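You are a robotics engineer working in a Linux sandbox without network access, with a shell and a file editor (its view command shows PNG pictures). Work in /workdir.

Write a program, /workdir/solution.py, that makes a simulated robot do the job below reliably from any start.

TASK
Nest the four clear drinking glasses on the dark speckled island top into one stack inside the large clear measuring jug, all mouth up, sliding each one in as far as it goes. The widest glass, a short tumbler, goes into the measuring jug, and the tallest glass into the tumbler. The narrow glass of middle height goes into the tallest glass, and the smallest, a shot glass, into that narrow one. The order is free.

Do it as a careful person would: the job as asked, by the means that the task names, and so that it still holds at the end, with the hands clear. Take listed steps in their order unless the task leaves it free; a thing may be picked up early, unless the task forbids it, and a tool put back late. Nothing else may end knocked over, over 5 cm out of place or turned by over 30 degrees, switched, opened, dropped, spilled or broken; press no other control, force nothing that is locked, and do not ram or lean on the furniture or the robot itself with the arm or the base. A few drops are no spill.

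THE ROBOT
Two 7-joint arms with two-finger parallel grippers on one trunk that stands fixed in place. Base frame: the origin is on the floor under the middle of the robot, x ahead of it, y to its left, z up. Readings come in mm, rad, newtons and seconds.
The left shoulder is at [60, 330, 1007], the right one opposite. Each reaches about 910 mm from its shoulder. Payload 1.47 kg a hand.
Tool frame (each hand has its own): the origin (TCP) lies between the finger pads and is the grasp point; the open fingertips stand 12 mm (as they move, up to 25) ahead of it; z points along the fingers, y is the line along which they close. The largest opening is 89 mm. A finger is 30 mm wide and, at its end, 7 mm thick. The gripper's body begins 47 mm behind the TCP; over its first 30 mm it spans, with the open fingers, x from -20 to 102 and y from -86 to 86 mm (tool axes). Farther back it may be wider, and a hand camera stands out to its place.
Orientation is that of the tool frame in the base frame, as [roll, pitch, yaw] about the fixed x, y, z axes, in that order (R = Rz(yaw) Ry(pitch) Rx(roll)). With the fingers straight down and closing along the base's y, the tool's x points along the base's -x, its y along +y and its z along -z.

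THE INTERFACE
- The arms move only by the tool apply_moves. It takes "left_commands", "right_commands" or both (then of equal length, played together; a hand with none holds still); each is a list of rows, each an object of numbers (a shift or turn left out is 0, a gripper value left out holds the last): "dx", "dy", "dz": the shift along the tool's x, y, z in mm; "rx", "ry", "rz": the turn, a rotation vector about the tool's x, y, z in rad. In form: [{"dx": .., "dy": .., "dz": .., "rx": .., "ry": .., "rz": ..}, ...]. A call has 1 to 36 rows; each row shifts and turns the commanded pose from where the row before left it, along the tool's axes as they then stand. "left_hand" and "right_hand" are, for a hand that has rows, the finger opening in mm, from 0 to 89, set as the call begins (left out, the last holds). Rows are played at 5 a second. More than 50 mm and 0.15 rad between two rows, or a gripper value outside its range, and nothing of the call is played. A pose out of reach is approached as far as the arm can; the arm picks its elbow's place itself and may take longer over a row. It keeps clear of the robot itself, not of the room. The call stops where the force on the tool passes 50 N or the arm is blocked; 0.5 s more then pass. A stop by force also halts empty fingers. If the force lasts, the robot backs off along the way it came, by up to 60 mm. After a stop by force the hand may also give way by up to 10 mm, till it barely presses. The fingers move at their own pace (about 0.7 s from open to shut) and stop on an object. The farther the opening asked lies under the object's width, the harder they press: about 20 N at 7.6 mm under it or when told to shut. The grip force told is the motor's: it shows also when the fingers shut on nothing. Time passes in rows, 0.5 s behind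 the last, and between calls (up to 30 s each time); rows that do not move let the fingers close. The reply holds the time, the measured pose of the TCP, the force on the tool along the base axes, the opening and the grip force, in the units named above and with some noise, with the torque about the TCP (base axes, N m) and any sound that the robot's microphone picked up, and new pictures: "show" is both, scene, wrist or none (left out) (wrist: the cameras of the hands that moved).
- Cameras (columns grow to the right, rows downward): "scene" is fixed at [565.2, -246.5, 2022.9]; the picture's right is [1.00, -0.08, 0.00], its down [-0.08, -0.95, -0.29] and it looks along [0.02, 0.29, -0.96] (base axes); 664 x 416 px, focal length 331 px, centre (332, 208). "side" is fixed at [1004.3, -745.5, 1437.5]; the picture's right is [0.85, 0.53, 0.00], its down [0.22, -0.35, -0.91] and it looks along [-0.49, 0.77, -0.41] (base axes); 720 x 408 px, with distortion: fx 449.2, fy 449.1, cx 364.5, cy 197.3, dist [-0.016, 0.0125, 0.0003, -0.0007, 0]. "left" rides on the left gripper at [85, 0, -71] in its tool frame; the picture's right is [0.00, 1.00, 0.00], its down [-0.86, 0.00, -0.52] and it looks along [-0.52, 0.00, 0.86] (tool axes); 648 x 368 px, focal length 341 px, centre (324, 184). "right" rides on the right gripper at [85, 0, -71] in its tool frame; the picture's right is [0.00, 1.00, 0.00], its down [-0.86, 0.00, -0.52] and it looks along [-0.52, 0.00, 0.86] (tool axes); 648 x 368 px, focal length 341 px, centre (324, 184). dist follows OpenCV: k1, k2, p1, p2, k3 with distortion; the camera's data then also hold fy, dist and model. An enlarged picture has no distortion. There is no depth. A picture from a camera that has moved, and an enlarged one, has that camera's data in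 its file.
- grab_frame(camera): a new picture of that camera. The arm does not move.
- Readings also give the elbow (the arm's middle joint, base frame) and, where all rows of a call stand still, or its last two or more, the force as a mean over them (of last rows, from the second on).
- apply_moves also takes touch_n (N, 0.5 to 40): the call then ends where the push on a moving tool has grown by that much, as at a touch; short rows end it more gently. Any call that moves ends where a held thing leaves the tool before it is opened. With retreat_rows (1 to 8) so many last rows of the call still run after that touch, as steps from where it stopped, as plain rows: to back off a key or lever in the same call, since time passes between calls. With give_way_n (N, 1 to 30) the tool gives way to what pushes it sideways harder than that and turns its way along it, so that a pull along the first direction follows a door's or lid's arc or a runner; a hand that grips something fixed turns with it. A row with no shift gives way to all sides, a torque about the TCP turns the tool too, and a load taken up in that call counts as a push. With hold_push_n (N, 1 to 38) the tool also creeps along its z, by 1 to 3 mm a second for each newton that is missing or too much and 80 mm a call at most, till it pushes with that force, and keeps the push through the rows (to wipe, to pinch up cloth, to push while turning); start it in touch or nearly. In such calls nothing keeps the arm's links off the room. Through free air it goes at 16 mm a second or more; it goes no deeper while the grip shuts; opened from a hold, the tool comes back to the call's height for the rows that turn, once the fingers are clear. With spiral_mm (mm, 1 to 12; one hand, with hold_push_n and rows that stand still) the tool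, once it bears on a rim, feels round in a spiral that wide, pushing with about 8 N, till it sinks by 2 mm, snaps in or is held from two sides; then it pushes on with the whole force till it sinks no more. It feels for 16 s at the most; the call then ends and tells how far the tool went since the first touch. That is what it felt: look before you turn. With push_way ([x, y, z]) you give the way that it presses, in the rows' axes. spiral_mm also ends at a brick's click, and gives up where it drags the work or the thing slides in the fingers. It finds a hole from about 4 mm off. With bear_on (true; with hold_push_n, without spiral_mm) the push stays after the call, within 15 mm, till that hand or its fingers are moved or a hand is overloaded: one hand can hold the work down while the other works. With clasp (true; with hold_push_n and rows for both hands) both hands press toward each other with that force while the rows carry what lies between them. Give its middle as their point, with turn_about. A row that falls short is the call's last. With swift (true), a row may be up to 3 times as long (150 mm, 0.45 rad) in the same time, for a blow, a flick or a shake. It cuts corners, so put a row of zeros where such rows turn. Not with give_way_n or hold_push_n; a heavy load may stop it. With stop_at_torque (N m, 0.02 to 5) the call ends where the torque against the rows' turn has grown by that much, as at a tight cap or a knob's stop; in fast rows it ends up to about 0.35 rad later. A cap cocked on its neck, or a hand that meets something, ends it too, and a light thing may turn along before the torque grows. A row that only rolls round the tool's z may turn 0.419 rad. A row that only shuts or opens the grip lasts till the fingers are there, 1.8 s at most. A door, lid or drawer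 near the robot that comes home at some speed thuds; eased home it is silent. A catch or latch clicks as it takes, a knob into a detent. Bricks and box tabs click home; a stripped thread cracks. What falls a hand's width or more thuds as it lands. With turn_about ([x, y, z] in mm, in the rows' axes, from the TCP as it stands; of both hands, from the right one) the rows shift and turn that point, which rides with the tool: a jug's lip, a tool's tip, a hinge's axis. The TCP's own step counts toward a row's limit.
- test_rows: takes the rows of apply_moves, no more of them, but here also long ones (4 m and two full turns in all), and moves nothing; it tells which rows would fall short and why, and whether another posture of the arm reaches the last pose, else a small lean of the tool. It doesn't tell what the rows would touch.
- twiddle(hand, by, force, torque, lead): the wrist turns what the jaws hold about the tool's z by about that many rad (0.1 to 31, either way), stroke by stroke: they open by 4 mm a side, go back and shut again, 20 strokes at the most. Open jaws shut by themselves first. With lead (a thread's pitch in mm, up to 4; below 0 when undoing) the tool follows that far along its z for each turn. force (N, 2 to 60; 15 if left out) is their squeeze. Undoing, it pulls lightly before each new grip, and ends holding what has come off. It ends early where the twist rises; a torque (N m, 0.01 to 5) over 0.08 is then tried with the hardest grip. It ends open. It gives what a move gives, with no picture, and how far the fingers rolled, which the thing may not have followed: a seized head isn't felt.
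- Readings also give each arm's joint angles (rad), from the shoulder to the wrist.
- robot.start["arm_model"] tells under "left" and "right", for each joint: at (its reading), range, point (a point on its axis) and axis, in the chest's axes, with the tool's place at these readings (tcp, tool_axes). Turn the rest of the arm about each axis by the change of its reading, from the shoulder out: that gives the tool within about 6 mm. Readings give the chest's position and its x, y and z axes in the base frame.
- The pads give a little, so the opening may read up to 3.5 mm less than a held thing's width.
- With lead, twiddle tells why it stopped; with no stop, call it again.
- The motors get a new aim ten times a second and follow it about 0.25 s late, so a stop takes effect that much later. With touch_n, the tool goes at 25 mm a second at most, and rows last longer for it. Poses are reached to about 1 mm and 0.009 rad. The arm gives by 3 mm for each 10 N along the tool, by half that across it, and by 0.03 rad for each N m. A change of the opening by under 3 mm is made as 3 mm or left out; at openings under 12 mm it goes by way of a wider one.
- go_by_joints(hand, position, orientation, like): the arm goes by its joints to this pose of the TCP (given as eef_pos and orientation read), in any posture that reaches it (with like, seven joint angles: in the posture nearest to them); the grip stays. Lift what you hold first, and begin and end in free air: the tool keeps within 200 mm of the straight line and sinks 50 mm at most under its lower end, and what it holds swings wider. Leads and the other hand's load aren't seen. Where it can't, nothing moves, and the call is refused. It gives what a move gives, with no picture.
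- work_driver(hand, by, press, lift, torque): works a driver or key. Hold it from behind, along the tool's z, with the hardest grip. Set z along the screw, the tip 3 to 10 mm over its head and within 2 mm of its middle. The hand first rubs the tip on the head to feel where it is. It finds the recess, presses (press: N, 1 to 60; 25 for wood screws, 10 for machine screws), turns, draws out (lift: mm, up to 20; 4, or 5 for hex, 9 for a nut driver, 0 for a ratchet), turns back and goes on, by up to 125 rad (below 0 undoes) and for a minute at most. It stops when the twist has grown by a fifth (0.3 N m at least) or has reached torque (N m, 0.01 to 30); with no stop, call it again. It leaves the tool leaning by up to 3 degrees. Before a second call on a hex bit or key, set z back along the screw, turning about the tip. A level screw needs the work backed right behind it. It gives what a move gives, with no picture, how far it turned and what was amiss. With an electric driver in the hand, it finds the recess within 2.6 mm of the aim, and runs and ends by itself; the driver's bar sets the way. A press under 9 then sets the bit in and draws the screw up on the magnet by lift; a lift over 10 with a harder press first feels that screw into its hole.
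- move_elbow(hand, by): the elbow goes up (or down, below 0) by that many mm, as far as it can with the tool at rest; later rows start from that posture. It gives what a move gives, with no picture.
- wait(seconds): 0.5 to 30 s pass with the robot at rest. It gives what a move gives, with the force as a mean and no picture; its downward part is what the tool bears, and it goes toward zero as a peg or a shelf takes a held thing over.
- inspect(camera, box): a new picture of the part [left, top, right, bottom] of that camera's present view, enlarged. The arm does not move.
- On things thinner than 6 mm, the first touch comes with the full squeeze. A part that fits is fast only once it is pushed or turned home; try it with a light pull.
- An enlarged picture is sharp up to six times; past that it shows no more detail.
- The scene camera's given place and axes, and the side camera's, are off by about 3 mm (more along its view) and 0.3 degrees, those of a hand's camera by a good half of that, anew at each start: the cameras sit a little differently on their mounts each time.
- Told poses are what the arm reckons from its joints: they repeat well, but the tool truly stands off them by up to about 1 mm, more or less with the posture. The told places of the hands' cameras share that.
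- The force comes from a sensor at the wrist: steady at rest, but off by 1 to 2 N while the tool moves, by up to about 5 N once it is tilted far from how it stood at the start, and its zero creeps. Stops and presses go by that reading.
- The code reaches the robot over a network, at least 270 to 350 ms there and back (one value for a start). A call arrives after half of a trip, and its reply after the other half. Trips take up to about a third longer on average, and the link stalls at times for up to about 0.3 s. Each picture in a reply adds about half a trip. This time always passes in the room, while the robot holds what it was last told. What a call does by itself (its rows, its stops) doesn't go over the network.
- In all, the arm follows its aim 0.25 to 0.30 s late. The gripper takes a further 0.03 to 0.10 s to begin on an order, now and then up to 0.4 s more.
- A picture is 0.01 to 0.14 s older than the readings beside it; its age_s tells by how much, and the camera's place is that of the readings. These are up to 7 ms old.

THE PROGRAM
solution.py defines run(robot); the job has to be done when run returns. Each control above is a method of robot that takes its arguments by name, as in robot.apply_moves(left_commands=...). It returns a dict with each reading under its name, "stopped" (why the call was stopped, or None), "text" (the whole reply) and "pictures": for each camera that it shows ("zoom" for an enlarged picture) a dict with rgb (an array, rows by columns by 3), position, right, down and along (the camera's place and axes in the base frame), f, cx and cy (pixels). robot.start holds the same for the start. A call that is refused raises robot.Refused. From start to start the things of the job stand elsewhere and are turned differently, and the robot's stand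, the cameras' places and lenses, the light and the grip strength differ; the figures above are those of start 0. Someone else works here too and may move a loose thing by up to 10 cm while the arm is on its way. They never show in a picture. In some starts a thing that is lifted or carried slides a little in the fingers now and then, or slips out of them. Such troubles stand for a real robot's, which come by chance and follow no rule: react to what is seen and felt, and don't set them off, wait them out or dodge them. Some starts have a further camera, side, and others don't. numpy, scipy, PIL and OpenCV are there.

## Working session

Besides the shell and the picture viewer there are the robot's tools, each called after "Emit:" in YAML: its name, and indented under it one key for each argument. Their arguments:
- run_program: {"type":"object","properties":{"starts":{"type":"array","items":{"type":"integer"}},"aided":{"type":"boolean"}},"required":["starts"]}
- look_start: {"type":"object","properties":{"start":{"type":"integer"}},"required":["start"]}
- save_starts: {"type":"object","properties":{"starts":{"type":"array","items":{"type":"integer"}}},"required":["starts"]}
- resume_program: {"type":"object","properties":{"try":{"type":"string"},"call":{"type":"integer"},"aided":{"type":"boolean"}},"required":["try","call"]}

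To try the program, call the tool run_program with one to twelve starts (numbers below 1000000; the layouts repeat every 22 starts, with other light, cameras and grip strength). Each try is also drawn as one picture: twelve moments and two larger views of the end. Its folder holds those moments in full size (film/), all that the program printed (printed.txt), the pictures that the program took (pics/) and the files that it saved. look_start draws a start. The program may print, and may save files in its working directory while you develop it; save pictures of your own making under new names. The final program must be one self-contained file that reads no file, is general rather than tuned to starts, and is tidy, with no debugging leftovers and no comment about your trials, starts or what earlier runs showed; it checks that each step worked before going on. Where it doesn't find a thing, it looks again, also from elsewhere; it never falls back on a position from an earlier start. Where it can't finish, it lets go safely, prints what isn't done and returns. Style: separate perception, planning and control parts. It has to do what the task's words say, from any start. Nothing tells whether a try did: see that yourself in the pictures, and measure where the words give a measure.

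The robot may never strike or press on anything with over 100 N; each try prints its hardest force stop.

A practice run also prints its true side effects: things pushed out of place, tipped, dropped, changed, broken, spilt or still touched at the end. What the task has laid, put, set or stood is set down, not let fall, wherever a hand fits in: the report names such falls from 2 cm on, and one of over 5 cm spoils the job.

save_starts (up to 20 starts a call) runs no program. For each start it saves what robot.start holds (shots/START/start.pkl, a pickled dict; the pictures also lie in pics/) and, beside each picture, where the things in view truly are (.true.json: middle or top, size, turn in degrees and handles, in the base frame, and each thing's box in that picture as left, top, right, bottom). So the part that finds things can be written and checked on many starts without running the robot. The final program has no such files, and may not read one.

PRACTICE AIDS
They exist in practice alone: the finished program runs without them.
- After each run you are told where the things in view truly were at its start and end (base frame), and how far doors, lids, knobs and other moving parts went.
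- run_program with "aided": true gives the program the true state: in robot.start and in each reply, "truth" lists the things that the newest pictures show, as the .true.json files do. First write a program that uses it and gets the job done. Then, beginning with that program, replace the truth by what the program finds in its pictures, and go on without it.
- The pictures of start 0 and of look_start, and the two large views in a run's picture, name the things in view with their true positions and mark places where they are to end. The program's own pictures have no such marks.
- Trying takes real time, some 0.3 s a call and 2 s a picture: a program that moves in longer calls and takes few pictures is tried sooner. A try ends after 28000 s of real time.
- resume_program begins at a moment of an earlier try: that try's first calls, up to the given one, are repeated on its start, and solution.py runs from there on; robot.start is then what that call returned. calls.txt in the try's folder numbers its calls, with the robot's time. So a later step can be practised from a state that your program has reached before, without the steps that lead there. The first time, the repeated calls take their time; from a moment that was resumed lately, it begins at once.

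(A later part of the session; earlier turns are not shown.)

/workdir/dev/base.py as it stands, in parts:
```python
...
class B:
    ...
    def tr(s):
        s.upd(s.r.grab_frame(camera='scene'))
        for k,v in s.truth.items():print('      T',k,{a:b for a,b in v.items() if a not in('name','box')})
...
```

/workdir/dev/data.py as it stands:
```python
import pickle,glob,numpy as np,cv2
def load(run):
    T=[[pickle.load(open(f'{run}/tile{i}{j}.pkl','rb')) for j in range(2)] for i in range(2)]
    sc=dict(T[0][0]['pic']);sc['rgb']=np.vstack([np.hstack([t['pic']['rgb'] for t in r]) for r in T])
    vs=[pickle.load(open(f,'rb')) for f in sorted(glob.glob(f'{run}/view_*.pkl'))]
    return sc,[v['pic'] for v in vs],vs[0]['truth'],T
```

View /workdir/v/a.png

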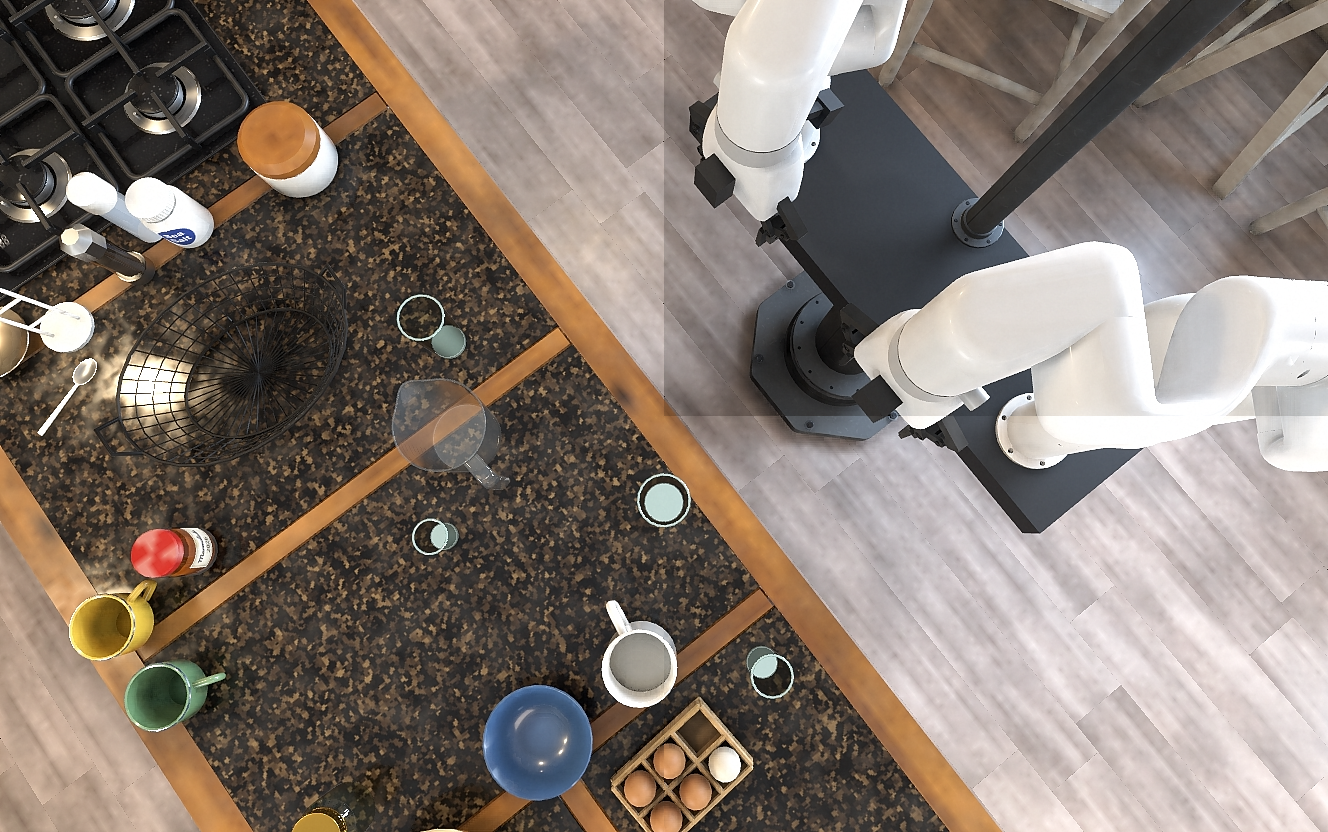

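View /workdir/v/b.png

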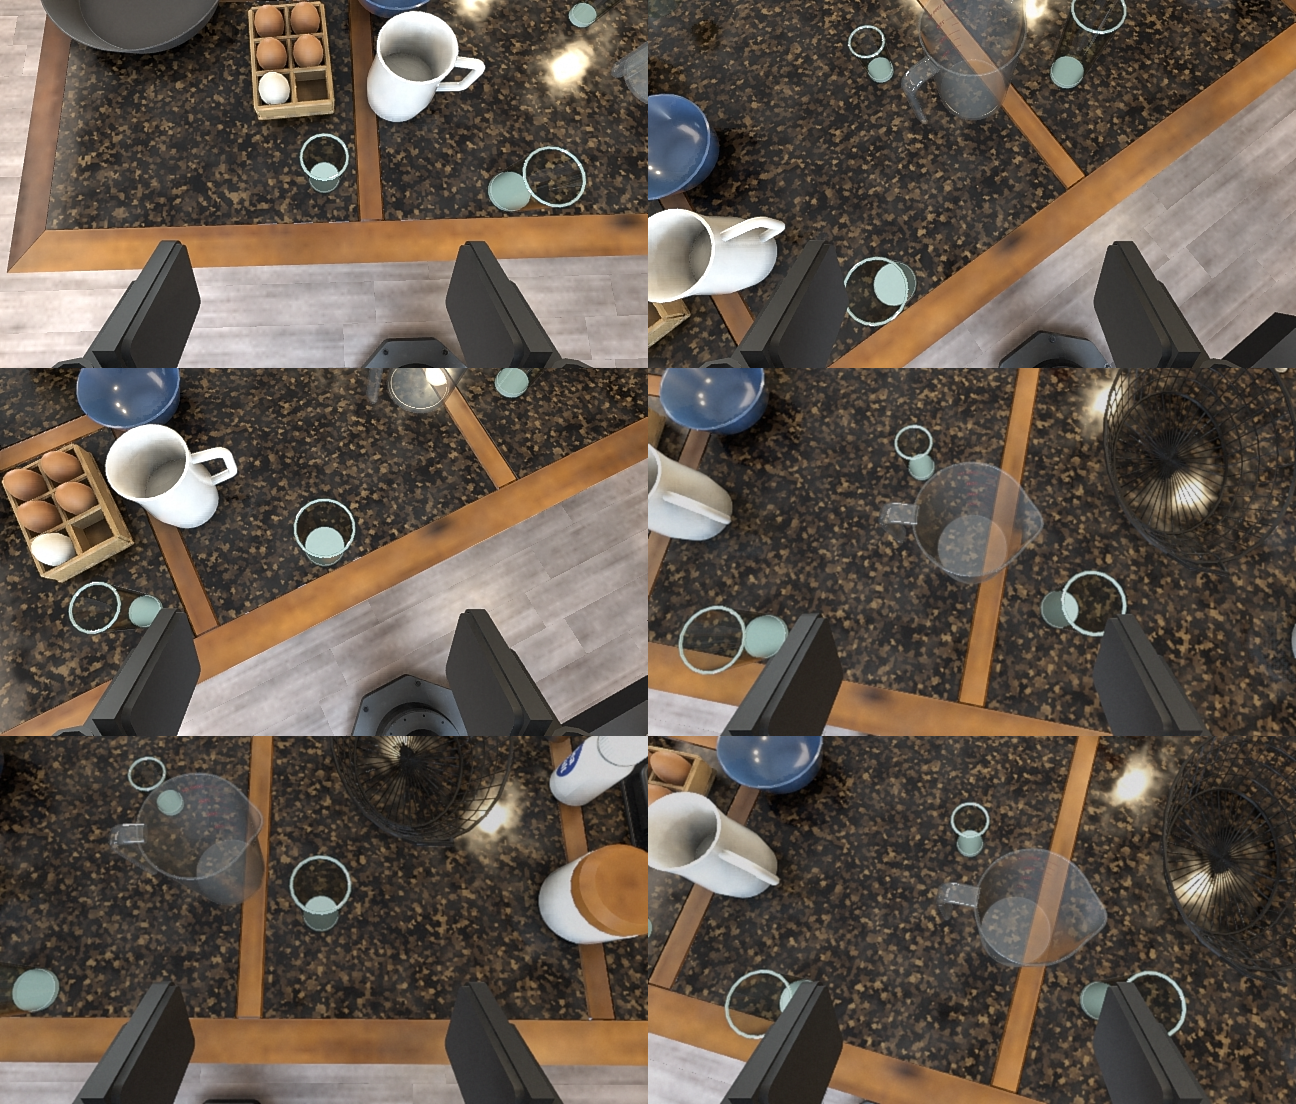

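```bash
cd /workdir/dev; cat > m1.py <<'E'
from data import *
np.set_printoptions(precision=1,suppress=True,linewidth=200)
def samp(p,P,im=None):
    Q=P-p['position'];z=Q@p['along'];x=p['f']*(Q@p['right'])/z+p['cx']-.5;y=p['f']*(Q@p['down'])/z+p['cy']-.5
    return cv2.remap((p['rgb'] if im is None else im).astype('f4'),x.astype('f4'),y.astype('f4'),cv2.INTER_LINEAR)
th=np.linspace(0,2*np.pi,90,endpoint=False)
res={};jm={900:[],1045:[]}
for run in sorted(glob.glob('../runs/009_*')):
    for f in sorted(glob.glob(run+'/view_*.pkl')):
        d=pickle.load(open(f,'rb'));p=d['pic'];k=f[-7:-4]
        if k=='jug':
            t=d['truth']['measuring jug top'];a=np.radians(t['yaw'])
            if np.linalg.norm(p['position'][:2]-t['top'][:2])>170:continue
            U,V=np.meshgrid(np.arange(-120,120,.4),np.arange(-80,80,.4))
            for z in jm:
                P=np.stack([t['top'][0]+U*np.cos(a)-V*np.sin(a),t['top'][1]+U*np.sin(a)+V*np.cos(a),U*0+z],-1)
                jm[z].append(samp(p,P))
            continue
        t=[v for n,v in d['truth'].items() if n.startswith(k) and 'centre' in v][0]
        out=[]
        for z,mode in((t['foot_top_z'][1]-1,0),(908,1)):
            c=np.array(t['centre'][:2]);R0=t['size'][0]/2*(0.95 if mode==0 else .72)
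            r=np.arange(R0-7,R0+7,.2)
            P=np.stack([c[0]+np.outer(np.cos(th),r),c[1]+np.outer(np.sin(th),r),np.full((90,len(r)),z)],-1)
            I=samp(p,P);g=cv2.GaussianBlur(I[...,1]*2-I[...,0]*1.5,(0,0),3,sigmaY=.1)
            if mode:g=-np.gradient(g,axis=1)
            i=g.argmax(1);A=np.c_[np.cos(th),np.sin(th),th*0+1];w=np.ones(90,bool)
            for _ in range(4):
                s=np.linalg.lstsq(A[w],r[i][w],rcond=None)[0];e=abs(A@s-r[i]);w=e<max(.5,np.percentile(e,70))
            out+=list(s)+list(np.median(I[np.arange(90),i if mode==0 else 0],0))
        res.setdefault(k,[]).append(out)
for k,v in res.items(): print(k,np.round(np.median(v,0),2).tolist(),np.std(v,0))
print(np.array(res['tal']))
cv2.imwrite('../v/a.png',np.clip(np.hstack([np.mean(jm[z],0) for z in jm])*3-120,0,255)[...,::-1])
E
python3 m1.py
```

```text
cid [0.43, -0.16, 25.46, 179.58, 195.82, 190.6, -0.22, -0.45, 21.79, 165.69, 184.48, 179.94] [ 0.9  1.6  0.1 14.3 16.6 17.   1.   1.7  0.2 14.7 16.8 17.5]
tum [0.43, -0.66, 33.26, 203.91, 225.71, 220.32, 0.75, -1.32, 27.91, 195.12, 217.64, 212.15] [ 0.8  1.1  0.3 24.  22.8 24.8  1.6  0.9  1.4 24.1 22.5 24.5]
tal [-0.08, -0.13, 29.31, 206.03, 227.53, 223.88, -0.66, -0.34, 24.92, 166.68, 164.86, 158.37] [ 1.6  1.2  0.2 21.5 18.7 19.5  1.8  1.4  0.3 31.6 33.8 36.3]
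tot [-0.82, 0.52, 22.25, 231.82, 238.53, 233.97, -0.78, 0.11, 19.62, 200.54, 225.82, 218.48] [ 2.2  1.   0.4 19.8 14.2 15.3  2.   1.2  0.8 36.8 33.7 35.1]
[[ -2.4   0.6  29.4 211.1 232.7 223.7  -3.3   0.5  24.8 192.2 215.9 204.8]
 [ -0.1  -1.1  29.5 254.1 254.9 254.   -0.9  -1.5  25.  154.1 164.3 159.1]
 [  2.4  -0.8  29.1 233.7 249.3 248.5   2.4  -1.1  24.9 105.8 124.5 120.8]
 [ -0.   -0.9  29.7 207.  228.2 227.3  -0.4  -1.2  24.4 198.2 222.5 222.9]
 [  1.4  -0.3  29.4 201.2 217.  212.6   0.8  -0.5  25.3  91.8 107.  101.2]
 [ -1.6   1.5  29.2 198.2 217.5 208.3  -2.    1.6  24.8 180.9 190.8 178.3]
 [  1.2  -1.6  29.3 204.  225.9 223.2   0.7  -1.9  25.  177.3 167.  157.7]
 [ -1.1   2.2  29.4 171.6 190.7 187.4  -1.3   2.5  24.9 131.7 148.3 145.5]
 [ -0.4   1.9  29.2 235.5 251.1 243.1  -1.2   1.7  24.8 163.5 140.3 116.2]
 [  0.1  -0.2  29.3 187.2 201.2 194.8  -0.2  -0.7  25.1 162.8 165.4 160.5]
 [  2.6  -0.   29.7 220.6 238.5 234.6   1.9  -0.2  25.4 169.8 148.  120.2]
 [ -2.5   1.2  29.  205.  226.9 224.   -3.6   1.4  24.4 174.1 195.7 190.1]][ WARN:0@0.277] global loadsave.cpp:1063 imwrite_ Unsupported depth image for selected encoder is fallbacked to CV_8U.
```

View /workdir/v/a.png

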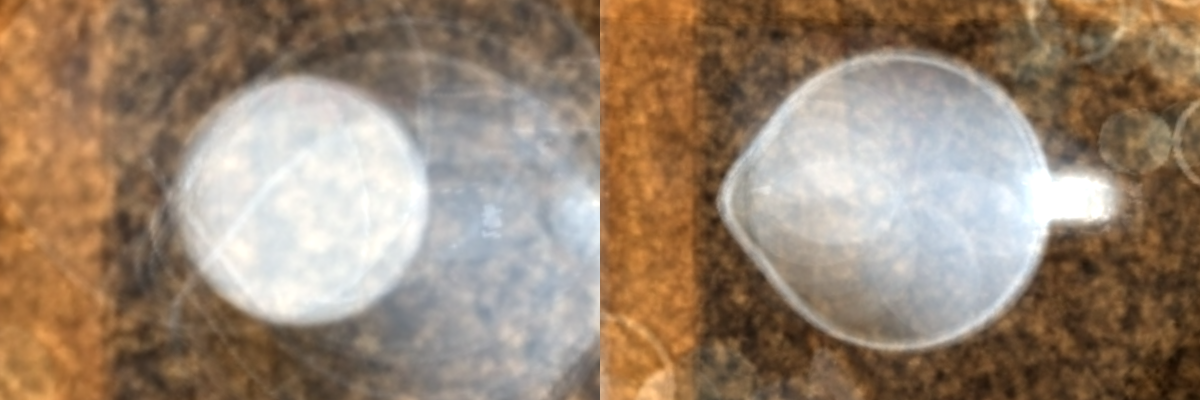

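```bash
mkdir -p /workdir/src; cd /workdir/src; cat > a_head.py <<'E'
"""Nest four clear drinking glasses into one stack inside the measuring jug.

Perception finds the vessels by their rims and feet and maps what else stands
on the island. Planning chooses the order of the moves and, for each, the hand,
its lean and its way. Control carries the moves out and checks every step by
sight and touch. Lengths are in mm and angles in degrees unless said otherwise.
"""

import heapq
import itertools
from dataclasses import dataclass, field, replace

import cv2
import numpy as np
from scipy import ndimage
from scipy.spatial.transform import Rotation

# ----------------------------------------------------------------------------
# The things of the job and the robot's build
# ----------------------------------------------------------------------------

TOP_Z = 900.0
UP = np.array([0.0, 0.0, 1.0])


@dataclass(frozen=True)
class Vessel:
    name: str
    radius: float       # outside, at the rim
    foot_radius: float
    height: float
    seat: float         # its foot above the foot of the next larger one, nested

    @property
    def ring_radius(self):
        """Radius of the middle of the rim."""
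        return self.radius - 1.7


JUG = Vessel("measuring jug", 60.0, 50.0, 145.0, 0.0)
TUMBLER = Vessel("tumbler", 35.0, 28.0, 100.0, 4.0)
TALL = Vessel("tall glass", 31.0, 24.8, 140.0, 17.5)
NARROW = Vessel("narrow glass", 27.0, 21.6, 110.0, 22.5)
SHOT = Vessel("shot glass", 24.0, 19.2, 75.0, 55.0)
VESSELS = (JUG, TUMBLER, TALL, NARROW, SHOT)
GLASSES = VESSELS[1:]
HOST = dict(zip(GLASSES, VESSELS))
GUEST = dict(zip(VESSELS, GLASSES))
HANDLE_REACH, HANDLE_HEIGHT, SPOUT_REACH = 101.0, 132.0, 72.0

SHOULDER = {"left": np.array([60.0, 330.0, 1007.0]),
            "right": np.array([60.0, -330.0, 1007.0])}
FULL_GAP = 89.0
FINGER_HALF_WIDTH = 15.0


def fingertip(gap):
    """How far the fingertips stand ahead of the TCP; they swing on 55 mm links."""
    return np.sqrt(55.0 ** 2 - (gap / 2 - 9.0) ** 2) - 30.0


def heading(angle):
    """Level unit vectors (x, y) that point along the given angles."""
    angle = np.radians(angle)
    return np.stack([np.cos(angle), np.sin(angle)], axis=-1)


def bearing(vector):
    return float(np.degrees(np.arctan2(vector[1], vector[0])))


def length(vector):
    return float(np.linalg.norm(vector))


E
cat > b_perc.py <<'E'
# ----------------------------------------------------------------------------
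# Perception
# ----------------------------------------------------------------------------

GLASS_TINT = np.array([-0.85, 1.0, 0.0], np.float32)   # pale green rims and feet
JUG_HAZE = np.array([-0.45, 0.0, 1.0], np.float32)     # grey haze, blind to specks
SPOKES = heading(np.arange(0.0, 360.0, 10.0))


@dataclass(frozen=True)
class Grid:
    """Level raster; arrays on it are indexed [x, y]."""
    origin: np.ndarray
    shape: tuple
    step: float

    @staticmethod
    def between(low, high, step):
        counts = np.ceil((np.asarray(high) - low) / step).astype(int) + 1
        return Grid(np.asarray(low, float), tuple(np.maximum(counts, 1)), step)

    @staticmethod
    def around(xy, half, step):
        return Grid.between(np.asarray(xy) - half, np.asarray(xy) + half, step)

    def padded(self, cells):
        shape = tuple(n + 2 * cells for n in self.shape)
        return Grid(self.origin - cells * self.step, shape, self.step)

    def place(self, index):
        return self.origin + self.step * np.asarray(index, float)

    def places(self):
        return self.place(np.moveaxis(np.indices(self.shape), 0, -1))

    def read(self, values, xy):
        """The values of the cells nearest to the places xy."""
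        index = np.rint((xy - self.origin) / self.step).astype(int)
        index = np.clip(index, 0, np.array(self.shape) - 1)
        return values[index[..., 0], index[..., 1]]


WORK_LOW, WORK_HIGH = np.array([-100.0, -1280.0]), np.array([1160.0, 1280.0])


class View:
    """A picture with its camera. Pixels that the own fingers hide are NaN."""

    def __init__(self, picture, tool=None):
        self.position = np.asarray(picture["position"], float)
        lens = np.array([[picture["f"], 0, picture["cx"] - 0.5],
                         [0, picture["f"], picture["cy"] - 0.5], [0, 0, 1]])
        self.rays = lens @ np.array([picture[k] for k in ("right", "down", "along")])
        self.rgb = np.array(picture["rgb"], np.float32)
        self.f = picture["f"]
        self.on_hand = tool is not None
        if self.on_hand:
            self._hide_fingers(*tool)

    def _hide_fingers(self, tcp, axes, gap):
        hidden = np.zeros(self.rgb.shape[:2], np.uint8)
        tip = fingertip(gap)
        for side, (half, thick, short) in itertools.product(
                (-1, 1), ((17, 9, -2), (11, 15, 8), (16, 40, 38))):
            box = itertools.product((-half, half),
                                    (side * (gap / 2 - 1), side * (gap / 2 + thick)),
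                                    (tip - short, -45))
            outline = self.project(tcp + np.array(list(box)) @ axes.T)
            cv2.fillConvexPoly(hidden, cv2.convexHull(outline.astype(np.int32)), 1)
        self.rgb[hidden > 0] = np.nan

    def project(self, points):
        seen = (points - self.position) @ self.rays.T
        return seen[..., :2] / np.maximum(seen[..., 2:], 1.0)

    def pixel_size(self, z):
        return (self.position[2] - z) / self.f

    def sample(self, points, weights):
        """A mix of the colours, read where a 2-D array of points is seen."""
        at = self.project(points).astype(np.float32)
        return cv2.remap(self.rgb @ weights, at, None, cv2.INTER_LINEAR,
                         borderValue=np.nan)

    def level_image(self, grid, z, weights):
        """A mix of the colours, as if all that is seen lay at height z."""
        image = self.rgb @ weights
        coarser = grid.step / self.pixel_size(z)
        if coarser > 1.2:
            image = cv2.GaussianBlur(image, (0, 0), 0.4 * coarser)
        corner = np.r_[grid.origin, z] - self.position
        warp = self.rays @ np.c_[[0, grid.step, 0], [grid.step, 0, 0], corner]
        return cv2.warpPerspective(image, warp, grid.shape[::-1], borderValue=np.nan,
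                                   flags=cv2.INTER_LINEAR | cv2.WARP_INVERSE_MAP)

    def extent(self):
        """Lowest and highest (x, y) of the work area that the picture shows."""
        rows, columns = self.rgb.shape[:2]
        corners = np.array(list(itertools.product((0, columns), (0, rows), (1,))))
        rays = corners @ np.linalg.inv(self.rays).T
        steps = (TOP_Z - self.position[2]) / np.minimum(rays[:, 2:], -0.3)
        spots = np.clip(self.position[:2] + rays[:, :2] * steps, WORK_LOW, WORK_HIGH)
        return spots.min(axis=0), spots.max(axis=0)


def circle_score(view, grid, z, weights, bright, darks, contrast):
    """For each centre on the grid: on which share of the spokes the picture is
    brighter at the radius `bright` than at all the radii `darks`."""
    pad = int(max(bright, *darks) / grid.step) + 2
    image = view.level_image(grid.padded(pad), z, weights)

    def at(offset):
        i, j = pad + np.rint(offset / grid.step).astype(int)
        return image[i:i + grid.shape[0], j:j + grid.shape[1]]

    total = np.zeros(grid.shape, np.float32)
    seen = np.zeros(grid.shape, np.float32)
    for spoke in SPOKES:
        ground = np.maximum.reduce([at(spoke * dark) for dark in darks])
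        vote = np.clip((at(spoke * bright) - ground) / contrast - 0.25, 0.0, 1.0)
        known = ~np.isnan(vote)
        np.add(total, vote, out=total, where=known)
        seen += known
    return total / np.maximum(seen, 0.7 * len(SPOKES))


def rim_score(view, grid, vessel, z):
    blur = max(view.pixel_size(z), grid.step)
    if vessel is JUG:
        return circle_score(view, grid, z, JUG_HAZE, JUG.radius - 1 - 0.5 * blur,
                            [JUG.radius + 1.5 + 1.5 * blur], 12.0)
    ring, width = vessel.ring_radius, 2.8 + 1.2 * blur
    return circle_score(view, grid, z - 1, GLASS_TINT, ring,
                        [ring - width, ring + width], 12.0)


def foot_score(view, grid, vessel, z):
    blur = max(view.pixel_size(z), grid.step)
    foot = vessel.foot_radius
    if vessel is JUG:
        return circle_score(view, grid, z + 2, JUG_HAZE, foot - 2 - blur,
                            [foot + 2 + 1.5 * blur], 8.0)
    return circle_score(view, grid, z + 6, GLASS_TINT, foot - 2 - blur,
                        [foot + 3 + 1.5 * blur], 14.0)


def standing_score(view, grid, vessel):
    """How well the vessel, standing on the top, fits at each place (0 to 1)."""
    return np.sqrt(rim_score(view, grid, vessel, TOP_Z + vessel.height)
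                   * foot_score(view, grid, vessel, TOP_Z))


def peaks(score, grid, count):
    """The best (score, place) pairs that lie well apart."""
    score = cv2.GaussianBlur(score, (0, 0), 0.6)
    reach = int(30 / grid.step)
    found = []
    for _ in range(count):
        i, j = np.unravel_index(np.argmax(score), score.shape)
        found.append((float(score[i, j]), grid.place((i, j))))
        score[max(i - reach, 0):i + reach, max(j - reach, 0):j + reach] = 0
    return found


E
cd ../dev; cat > t1.py <<'E'
import sys,time
exec(open('../src/a_head.py').read()+open('../src/b_perc.py').read())
import pickle,glob
NM={JUG:'measuring jug top',TUMBLER:'tumbler',TALL:'tall glass',NARROW:'cider glass',SHOT:'tot glass'}
def tpos(tr,v):
    t=tr[NM[v]];return np.array(t.get('centre',t.get('top'))[:2])
def mk(f):
    d=pickle.load(open(f,'rb'));tool=None
    if 'tile' not in f:
        h='right' if 'right' in f else 'left';s=d['state']
        tool=(np.array(s[h+'_eef_pos']),Rotation.from_euler('xyz',s[h+'_orientation']).as_matrix(),s[h+'_finger_gap'])
    return View(d['pic'],tool),d['truth']
if __name__=='__main__':
  for run in sorted(glob.glob('../runs/009_*')):
    t0=time.time();line=run[-8:]
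    for pat in('tile*','view*'):
      V=[mk(f) for f in sorted(glob.glob(run+'/'+pat+'.pkl'))];tr=V[0][1]
      for v in VESSELS:
        c=[]
        for w,_ in V:
            g=Grid.between(*w.extent(),1.5);c+=peaks(standing_score(w,g,v),g,3)
        good=[s for s,p in c if length(p-tpos(tr,v))<18];bad=[(s,p) for s,p in c if length(p-tpos(tr,v))>=18]
        og=[s for s,p in bad if min(length(p-tpos(tr,u)) for u in VESSELS)<30];ot=[s for s,p in bad if s not in og]
        line+=' | %2.0f %2.0f %2.0f'%(100*max(good+[0]),100*max(og+[0]),100*max(ot+[0]))
      line+=' ||'
    print(line,'%.1fs'%(time.time()-t0))
E
python3 t1.py
```

```text
9_start0 | 63 31 42 | 78 58 25 | 77 38 27 | 95 44 22 | 82 36 25 || | 74  0 45 | 83 43 21 | 86 54 26 | 96 51 23 | 96 42 29 || 1.9s
9_start1 | 65 34 42 | 78 39 23 | 84 48 26 | 88 49 26 | 76 36 20 || | 86 44 59 | 80 59 36 | 97 64 23 | 82 41 27 | 97 40 32 || 1.9s
_start11 | 79  0 47 | 78 44 21 | 81 48 26 | 88 48 29 | 68 38 28 || | 86  0 48 | 86 47 20 | 86 58 24 | 96 51 25 | 95 42 30 || 1.9s
_start14 | 74 31 38 | 48 30 23 | 84 33 24 | 85 39 27 | 73 38 27 || | 83  0 48 | 87 58 22 | 79 51 27 | 84 49 24 | 94 43 30 || 1.9s
9_start2 | 84 32 46 | 76 33 22 | 89 62 21 | 89 46 25 | 76 37 29 || | 84 31 53 | 82 43 39 | 96 59 26 | 81 52 19 | 90 45 27 || 1.9s
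9_start3 | 85  0 43 | 63 43 25 | 96 35 25 | 89 46 22 | 89 39 28 || | 91  0 53 | 95 40 45 | 97 59 27 | 95 52 24 | 96 44 29 || 2.0s
9_start4 | 83  0 53 | 77 35 28 | 88 62 27 | 74 45 22 | 80 40 22 || | 87  0 52 | 96 59 29 | 94 53 25 | 81 50 27 | 87 42 27 || 2.2s
9_start5 | 74  0 46 | 60 32 27 | 93 60 26 | 79 51 30 | 80 45 31 || | 85 33 55 | 89 43 21 | 89 56 53 | 83 50 21 | 96 42 26 || 2.2s
9_start6 | 89 34 57 | 77 33 24 | 16 61 31 | 80 45 26 | 81 48 33 || | 87  0 50 | 85 59 24 | 96 53 26 | 96 49 24 | 92 45 33 || 2.0s
9_start7 | 95 27 50 | 79 45 23 | 79 60 23 | 63 41 22 | 91 36 27 || | 86 36 51 | 88 50 21 | 86 49 26 | 92 48 22 | 90 46 22 || 1.7s
9_start8 | 86 35 45 | 68 33 22 | 92 50 31 | 77 56 25 | 90 47 24 || | 81  0 46 | 92 42 20 | 84 75 35 | 80 49 22 | 97 39 25 || 2.3s
9_start9 | 88  0 49 | 78 37 19 | 83 41 29 | 89 43 23 | 88 37 30 || | 87  0 48 | 88 33 31 | 97 58 22 | 83 50 23 | 92 46 30 || 2.2s
```

```bash
cd /workdir/src; cat > c_perc2.py <<'E'
SURE_SCORE = 0.62


class Spotter:
    """Collects evidence from many views on where the vessels stand."""

    def __init__(self, vessels):
        self.sightings = {vessel: [] for vessel in vessels}

    def add(self, view):
        grid = Grid.between(*view.extent(), 1.5)
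        for vessel, sightings in self.sightings.items():
            for score, xy in peaks(standing_score(view, grid, vessel), grid, 4):
                sightings.append((score, xy, view.on_hand))

    def _guesses(self, vessel):
        """(support, place, sure) for each place, the best supported first."""
        left = sorted(self.sightings[vessel], key=lambda s: -s[0])
        guesses = []
        while left:
            middle = left[0][1]
            group = [s for s in left if length(s[1] - middle) < 20]
            left = [s for s in left if length(s[1] - middle) >= 20]
            close = [s for s in group if s[2] and s[0] >= SURE_SCORE]
            second = group[1][0] if len(group) > 1 else 0.0
            place = np.mean([s[1] for s in close], axis=0) if close else middle
            guesses.append((group[0][0] + 0.3 * second, place, bool(close)))
        return sorted(guesses, key=lambda guess: -guess[0])[:5]

    def verdict(self, taken=()):
        """{vessel: (place, sure)}, with no two in one place or in a taken one."""
        def merit(choice):
            places = [guess[1] for guess in choice] + list(taken)
            clashes = sum(length(a - b) < 42
                          for a, b in itertools.combinations(places, 2))
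            return sum(guess[0] ** 3 for guess in choice) - 10 * clashes

        best = max(itertools.product(*map(self._guesses, self.sightings)), key=merit)
        return {vessel: guess[1:] for vessel, guess in zip(self.sightings, best)}


def fit_rim(view, glass, guess):
    """The middle (x, y, z) of a glass's rim, fitted near the guess, or None.
    The distance from the camera follows from the rim's known size."""
    spokes = heading(np.arange(0.0, 360.0, 3.0))
    radii = glass.ring_radius + np.arange(-8.0, 8.01, 0.25)
    design = np.c_[spokes, np.ones(len(spokes))]
    middle = guess - UP
    for _ in range(3):
        level = spokes[:, None] * radii[:, None]
        points = middle + np.concatenate([level, 0 * level[..., :1]], axis=-1)
        tint = cv2.GaussianBlur(view.sample(points, GLASS_TINT), (13, 1), 3.0)
        ridge = np.nan_to_num(2 * tint[:, 20:-20] - tint[:, 8:-32] - tint[:, 32:-8])
        found = radii[20:-20][ridge.argmax(axis=1)]
        visible = ridge.max(axis=1) > 10
        circle = np.array([0.0, 0.0, glass.ring_radius])
        for slack in (3.0, 2.0, 1.2, 0.8, 0.6, 0.6):
            weight = visible * np.exp(-0.25 * ((design @ circle - found) / slack) ** 2)
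            circle = np.linalg.lstsq(design * weight[:, None], found * weight,
                                     rcond=None)[0]
        support = np.mean(visible & (np.abs(design @ circle - found) < 0.8))
        if support < 0.3 or abs(circle[2] - glass.ring_radius) > 4:
            return None
        sight = middle + np.r_[circle[:2], 0.0] - view.position
        middle = view.position + sight * glass.ring_radius / circle[2]
    return middle + UP if support > 0.5 else None


def find_rim(view, rims, glass, xy, half=30.0):
    """Where the rim of one glass of a nest is; `rims` holds the heights of the
    rims of all the nest's glasses. Gives (x, y, z), or None."""
    grid = Grid.around(xy, half, 0.7)
    scores = {g: rim_score(view, grid, g, z) for g, z in rims.items()}
    others = [ndimage.maximum_filter(s, 7) for g, s in scores.items() if g is not glass]
    place = peaks(scores[glass] * (1 + sum(others)), grid, 1)[0][1]
    if grid.read(scores[glass], place) < 0.35:
        return None
    return fit_rim(view, glass, np.r_[place, rims[glass]])


def find_held_rim(view, glass, guess):
    """Like find_rim, for a glass in the hand, which may have slid down."""
    grid = Grid.around(guess[:2], 14.0, 0.7)
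    tries = [(*peaks(rim_score(view, grid, glass, z), grid, 1)[0], z)
             for z in guess[2] + np.array([0.0, 5.0, -5.0, -10.0, -15.0])]
    score, place, z = max(tries, key=lambda t: t[0])
    return fit_rim(view, glass, np.r_[place, z]) if score > 0.35 else None


def find_jug(view, xy, half=30.0):
    """Where the empty jug stands, if that is near xy, or None."""
    grid = Grid.around(xy, half, 0.8)
    rim = rim_score(view, grid, JUG, TOP_Z + JUG.height)
    foot = ndimage.maximum_filter(foot_score(view, grid, JUG, TOP_Z), 3)
    score, place = peaks(0.65 * rim + 0.35 * foot, grid, 1)[0]
    return place if score > 0.5 else None


def find_handle(views, xy):
    """The bearing of the jug's handle."""
    angles = np.arange(0.0, 360.0, 2.0)
    bars = xy + heading(angles)[:, None] * np.arange(70.0, 97.0, 2.0)[:, None]
    aside = 17.0 * heading(angles + 90)[:, None]
    height = np.full((*bars.shape[:2], 1), TOP_Z + HANDLE_HEIGHT - 4)
    votes = np.zeros(len(angles))
    for view in views:
        on, left, right = (view.sample(np.concatenate([bars + shift, height], axis=-1),
                                       JUG_HAZE) for shift in (0.0, aside, -aside))
        lead = np.nan_to_num(on - np.maximum(left, right))
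        votes += np.clip(lead / 15.0, 0.0, 1.0).mean(axis=1) ** 2
    return float(angles[ndimage.gaussian_filter1d(votes, 2.0, mode="wrap").argmax()])


class Pattern:
    """The fine pattern that a view shows on the plane of the island top."""

    STEP = 2.0

    def __init__(self, view, grid):
        self.view = view
        warm = view.level_image(grid, TOP_Z, np.array([1.0, 0.3, -0.3], np.float32))
        seen = ~np.isnan(warm)
        tone = np.log(np.maximum(np.nan_to_num(warm), 0) + 25)
        detail = cv2.GaussianBlur(tone, (0, 0), 0.9) - cv2.GaussianBlur(tone, (0, 0), 3)
        power = cv2.GaussianBlur(detail ** 2, (0, 0), 4)
        self.seen = ndimage.minimum_filter(seen, 7)
        self.detail = (detail / np.sqrt(power + 4e-4) * self.seen).astype(np.float32)
        self.bare = np.zeros(grid.shape, bool)

    def _alignment(self, other):
        """The small warp that lays the other's pattern on this one, or None."""
        half, slack = 12, 9
        both = ndimage.minimum_filter(self.seen & other.seen, 2 * half)
        here, there, far = [], [], half + slack
        for i, j in np.argwhere(both[far:-far:14, far:-far:14]) * 14 + far:
            match = cv2.matchTemplate(other.detail[i - far:i + far, j - far:j + far],
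                                      self.detail[i - half:i + half, j - half:j + half],
                                      cv2.TM_CCOEFF_NORMED)
            _, best, _, (column, row) = cv2.minMaxLoc(match)
            if best > 0.7 and np.count_nonzero(match > 0.7 * best) < 14:
                here.append((j, i))
                there.append((j + column - slack, i + row - slack))
        if len(here) < 10:
            return None
        return cv2.estimateAffine2D(np.float32(here), np.float32(there),
                                    ransacReprojThreshold=1.5)[0]

    def compare(self, other):
        """Marks as bare, in both views, where they show the same specks."""
        warp = self._alignment(other)
        if warp is None:
            return
        size = self.detail.shape[::-1]
        moved = cv2.warpAffine(other.detail, warp, size,
                               flags=cv2.INTER_LINEAR | cv2.WARP_INVERSE_MAP)
        both, own, others = (cv2.GaussianBlur(image, (0, 0), 2.6) for image in
                             (self.detail * moved, self.detail ** 2, moved ** 2))
        same = both > 0.82 * np.sqrt(own * others) + 0.03
        same = cv2.morphologyEx(same.astype(np.uint8), cv2.MORPH_OPEN, disc(5))
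        self.bare |= same > 0
        other.bare |= cv2.warpAffine(same, warp, size, flags=cv2.INTER_NEAREST) > 0


def disc(radius):
    return cv2.getStructuringElement(cv2.MORPH_ELLIPSE, (2 * radius + 1,) * 2)


@dataclass
class Clutter:
    """What is known of the island top besides the five vessels."""
    grid: Grid
    height: np.ndarray      # nothing stands higher than this above the top
    room: np.ndarray        # distance to the nearest spot that is not bare top


def map_clutter(views, standing):
    """Where two views agree on the specks, the top is bare and both lines of
    sight are free; what no such line crosses may be something's body.
    `standing` holds the places of the vessels, which are left out."""
    places = np.array(list(standing.values()))
    fine = Grid.between(places.min(axis=0) - 300, places.max(axis=0) + 300, Pattern.STEP)
    patterns = [Pattern(view, fine) for view in views]
    for one, other in itertools.combinations(patterns, 2):
        one.compare(other)
    grid = Grid.between(fine.origin, fine.place(fine.shape), 6.0)
    cells = grid.places()
    levels = np.arange(5.0, 126.0, 10.0)
    free = np.zeros((len(levels), *grid.shape), bool)
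    for pattern in patterns:
        eye = pattern.view.position

        def cast(xy, height):
            above = eye[2] - TOP_Z
            return eye[:2] + (xy - eye[:2]) * above / (above - height)

        sight = pattern.bare.astype(np.uint8)
        for vessel, xy in standing.items():
            outline = np.r_[cast(xy + SPOKES * (vessel.radius + 8), vessel.height),
                            xy + SPOKES * (vessel.foot_radius + 10)]
            outline = ((outline - fine.origin) / fine.step)[:, ::-1].astype(np.int32)
            cv2.fillConvexPoly(sight, cv2.convexHull(outline), 1)
        for k, level in enumerate(levels):
            free[k] |= fine.read(sight, cast(cells, level)) > 0
    bare = fine.read(np.any([pattern.bare for pattern in patterns], axis=0), cells)
    island = np.zeros(grid.shape, np.uint8)
    if bare.any():
        cv2.fillConvexPoly(island, cv2.convexHull(cv2.findNonZero(np.uint8(bare))), 1)
    height = (~free * levels[:, None, None]).max(axis=0) * cv2.erode(island, disc(2))
    return Clutter(grid, height, ndimage.distance_transform_edt(bare) * grid.step)


E
cd ../dev; cat > t2.py <<'E'
from t1 import *
exec(open('../src/c_perc2.py').read())
import data
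def views(run):
    sc,_,tr,_=data.load(run)
    return [View(sc)]+[mk(f)[0] for f in sorted(glob.glob(run+'/view_*.pkl'))],tr
def draw(cl,V,st):
    rgb=np.nan_to_num(np.stack([V[0].level_image(cl.grid,900,np.eye(3,dtype='f4')[i]) for i in (2,1,0)],-1))
    col=cv2.applyColorMap((cl.height*2).astype('u1'),cv2.COLORMAP_JET)
    im=np.where((cl.height>0)[...,None],col*.6+rgb*.4,rgb).astype('u1');im[cl.room>45,1]+=60
    im=cv2.resize(im,None,fx=2,fy=2,interpolation=0)
    for v,p in st.items():cv2.circle(im,tuple(((p-cl.grid.origin)/3)[::-1].astype(int).tolist()),int(v.radius/3),(255,255,255),1)
    o=np.zeros((360,500,3),'u1');im=im[::-1,::-1][:360,:500];o[:im.shape[0],:im.shape[1]]=im
    return o
if __name__=='__main__':
  ims=[]
  for run in sorted(glob.glob('../runs/009_*')):
    t0=time.time();V,tr=views(run);sp=Spotter(VESSELS)
    for v in V:sp.add(v)
    res=sp.verdict();t1=time.time()
    st={v:r[0] for v,r in res.items()}
    cl=map_clutter(V,st)
    print(run[-8:],[(round(length(r[0]-tpos(tr,v)),1),r[1]) for v,r in res.items()],'handle err',(find_handle(V,st[JUG])-tr['measuring jug top']['yaw']+180)%360-180,'%.1f %.1f'%(t1-t0,time.time()-t1))
    ims.append(draw(cl,V,st))
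  cv2.imwrite('../v/a.png',np.vstack([np.hstack(ims[i:i+3]) for i in (0,3,6,9)]))
E
python3 t2.py
```

```text
9_start0 [(4.7, True), (0.5, True), (2.7, True), (2.2, True), (2.7, True)] handle err -7.0 2.2 1.3
9_start1 [(0.7, True), (1.0, True), (0.6, True), (0.9, True), (0.2, True)] handle err 0.0 2.2 1.2
_start11 [(2.5, True), (2.6, True), (2.2, True), (1.1, True), (1.4, True)] handle err 0.0 2.2 1.2
_start14 [(0.6, True), (0.9, True), (0.0, True), (0.6, True), (1.8, True)] handle err -1.0 2.2 1.1
9_start2 [(0.5, True), (2.2, True), (1.3, True), (2.2, True), (1.3, True)] handle err 0.0 2.0 1.1
9_start3 [(1.7, True), (1.7, True), (1.9, True), (1.5, True), (2.7, True)] handle err 0.0 2.1 1.2
9_start4 [(0.3, True), (2.9, True), (3.7, True), (1.3, True), (1.9, True)] handle err 1.0 2.6 1.2
9_start5 [(2.4, True), (0.5, True), (2.5, True), (1.3, True), (1.6, True)] handle err -1.0 2.3 1.3
9_start6 [(0.6, True), (0.8, True), (0.7, True), (1.7, True), (1.0, True)] handle err 0.0 2.2 1.2
9_start7 [(1.9, True), (2.2, True), (2.1, True), (2.8, True), (1.0, True)] handle err 3.0 1.8 1.2
9_start8 [(0.8, True), (1.5, True), (2.1, True), (1.8, True), (2.3, True)] handle err -1.0 2.5 1.2
9_start9 [(3.1, True), (2.1, True), (1.7, True), (0.6, True), (4.0, True)] handle err 2.0 2.3 1.2
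```

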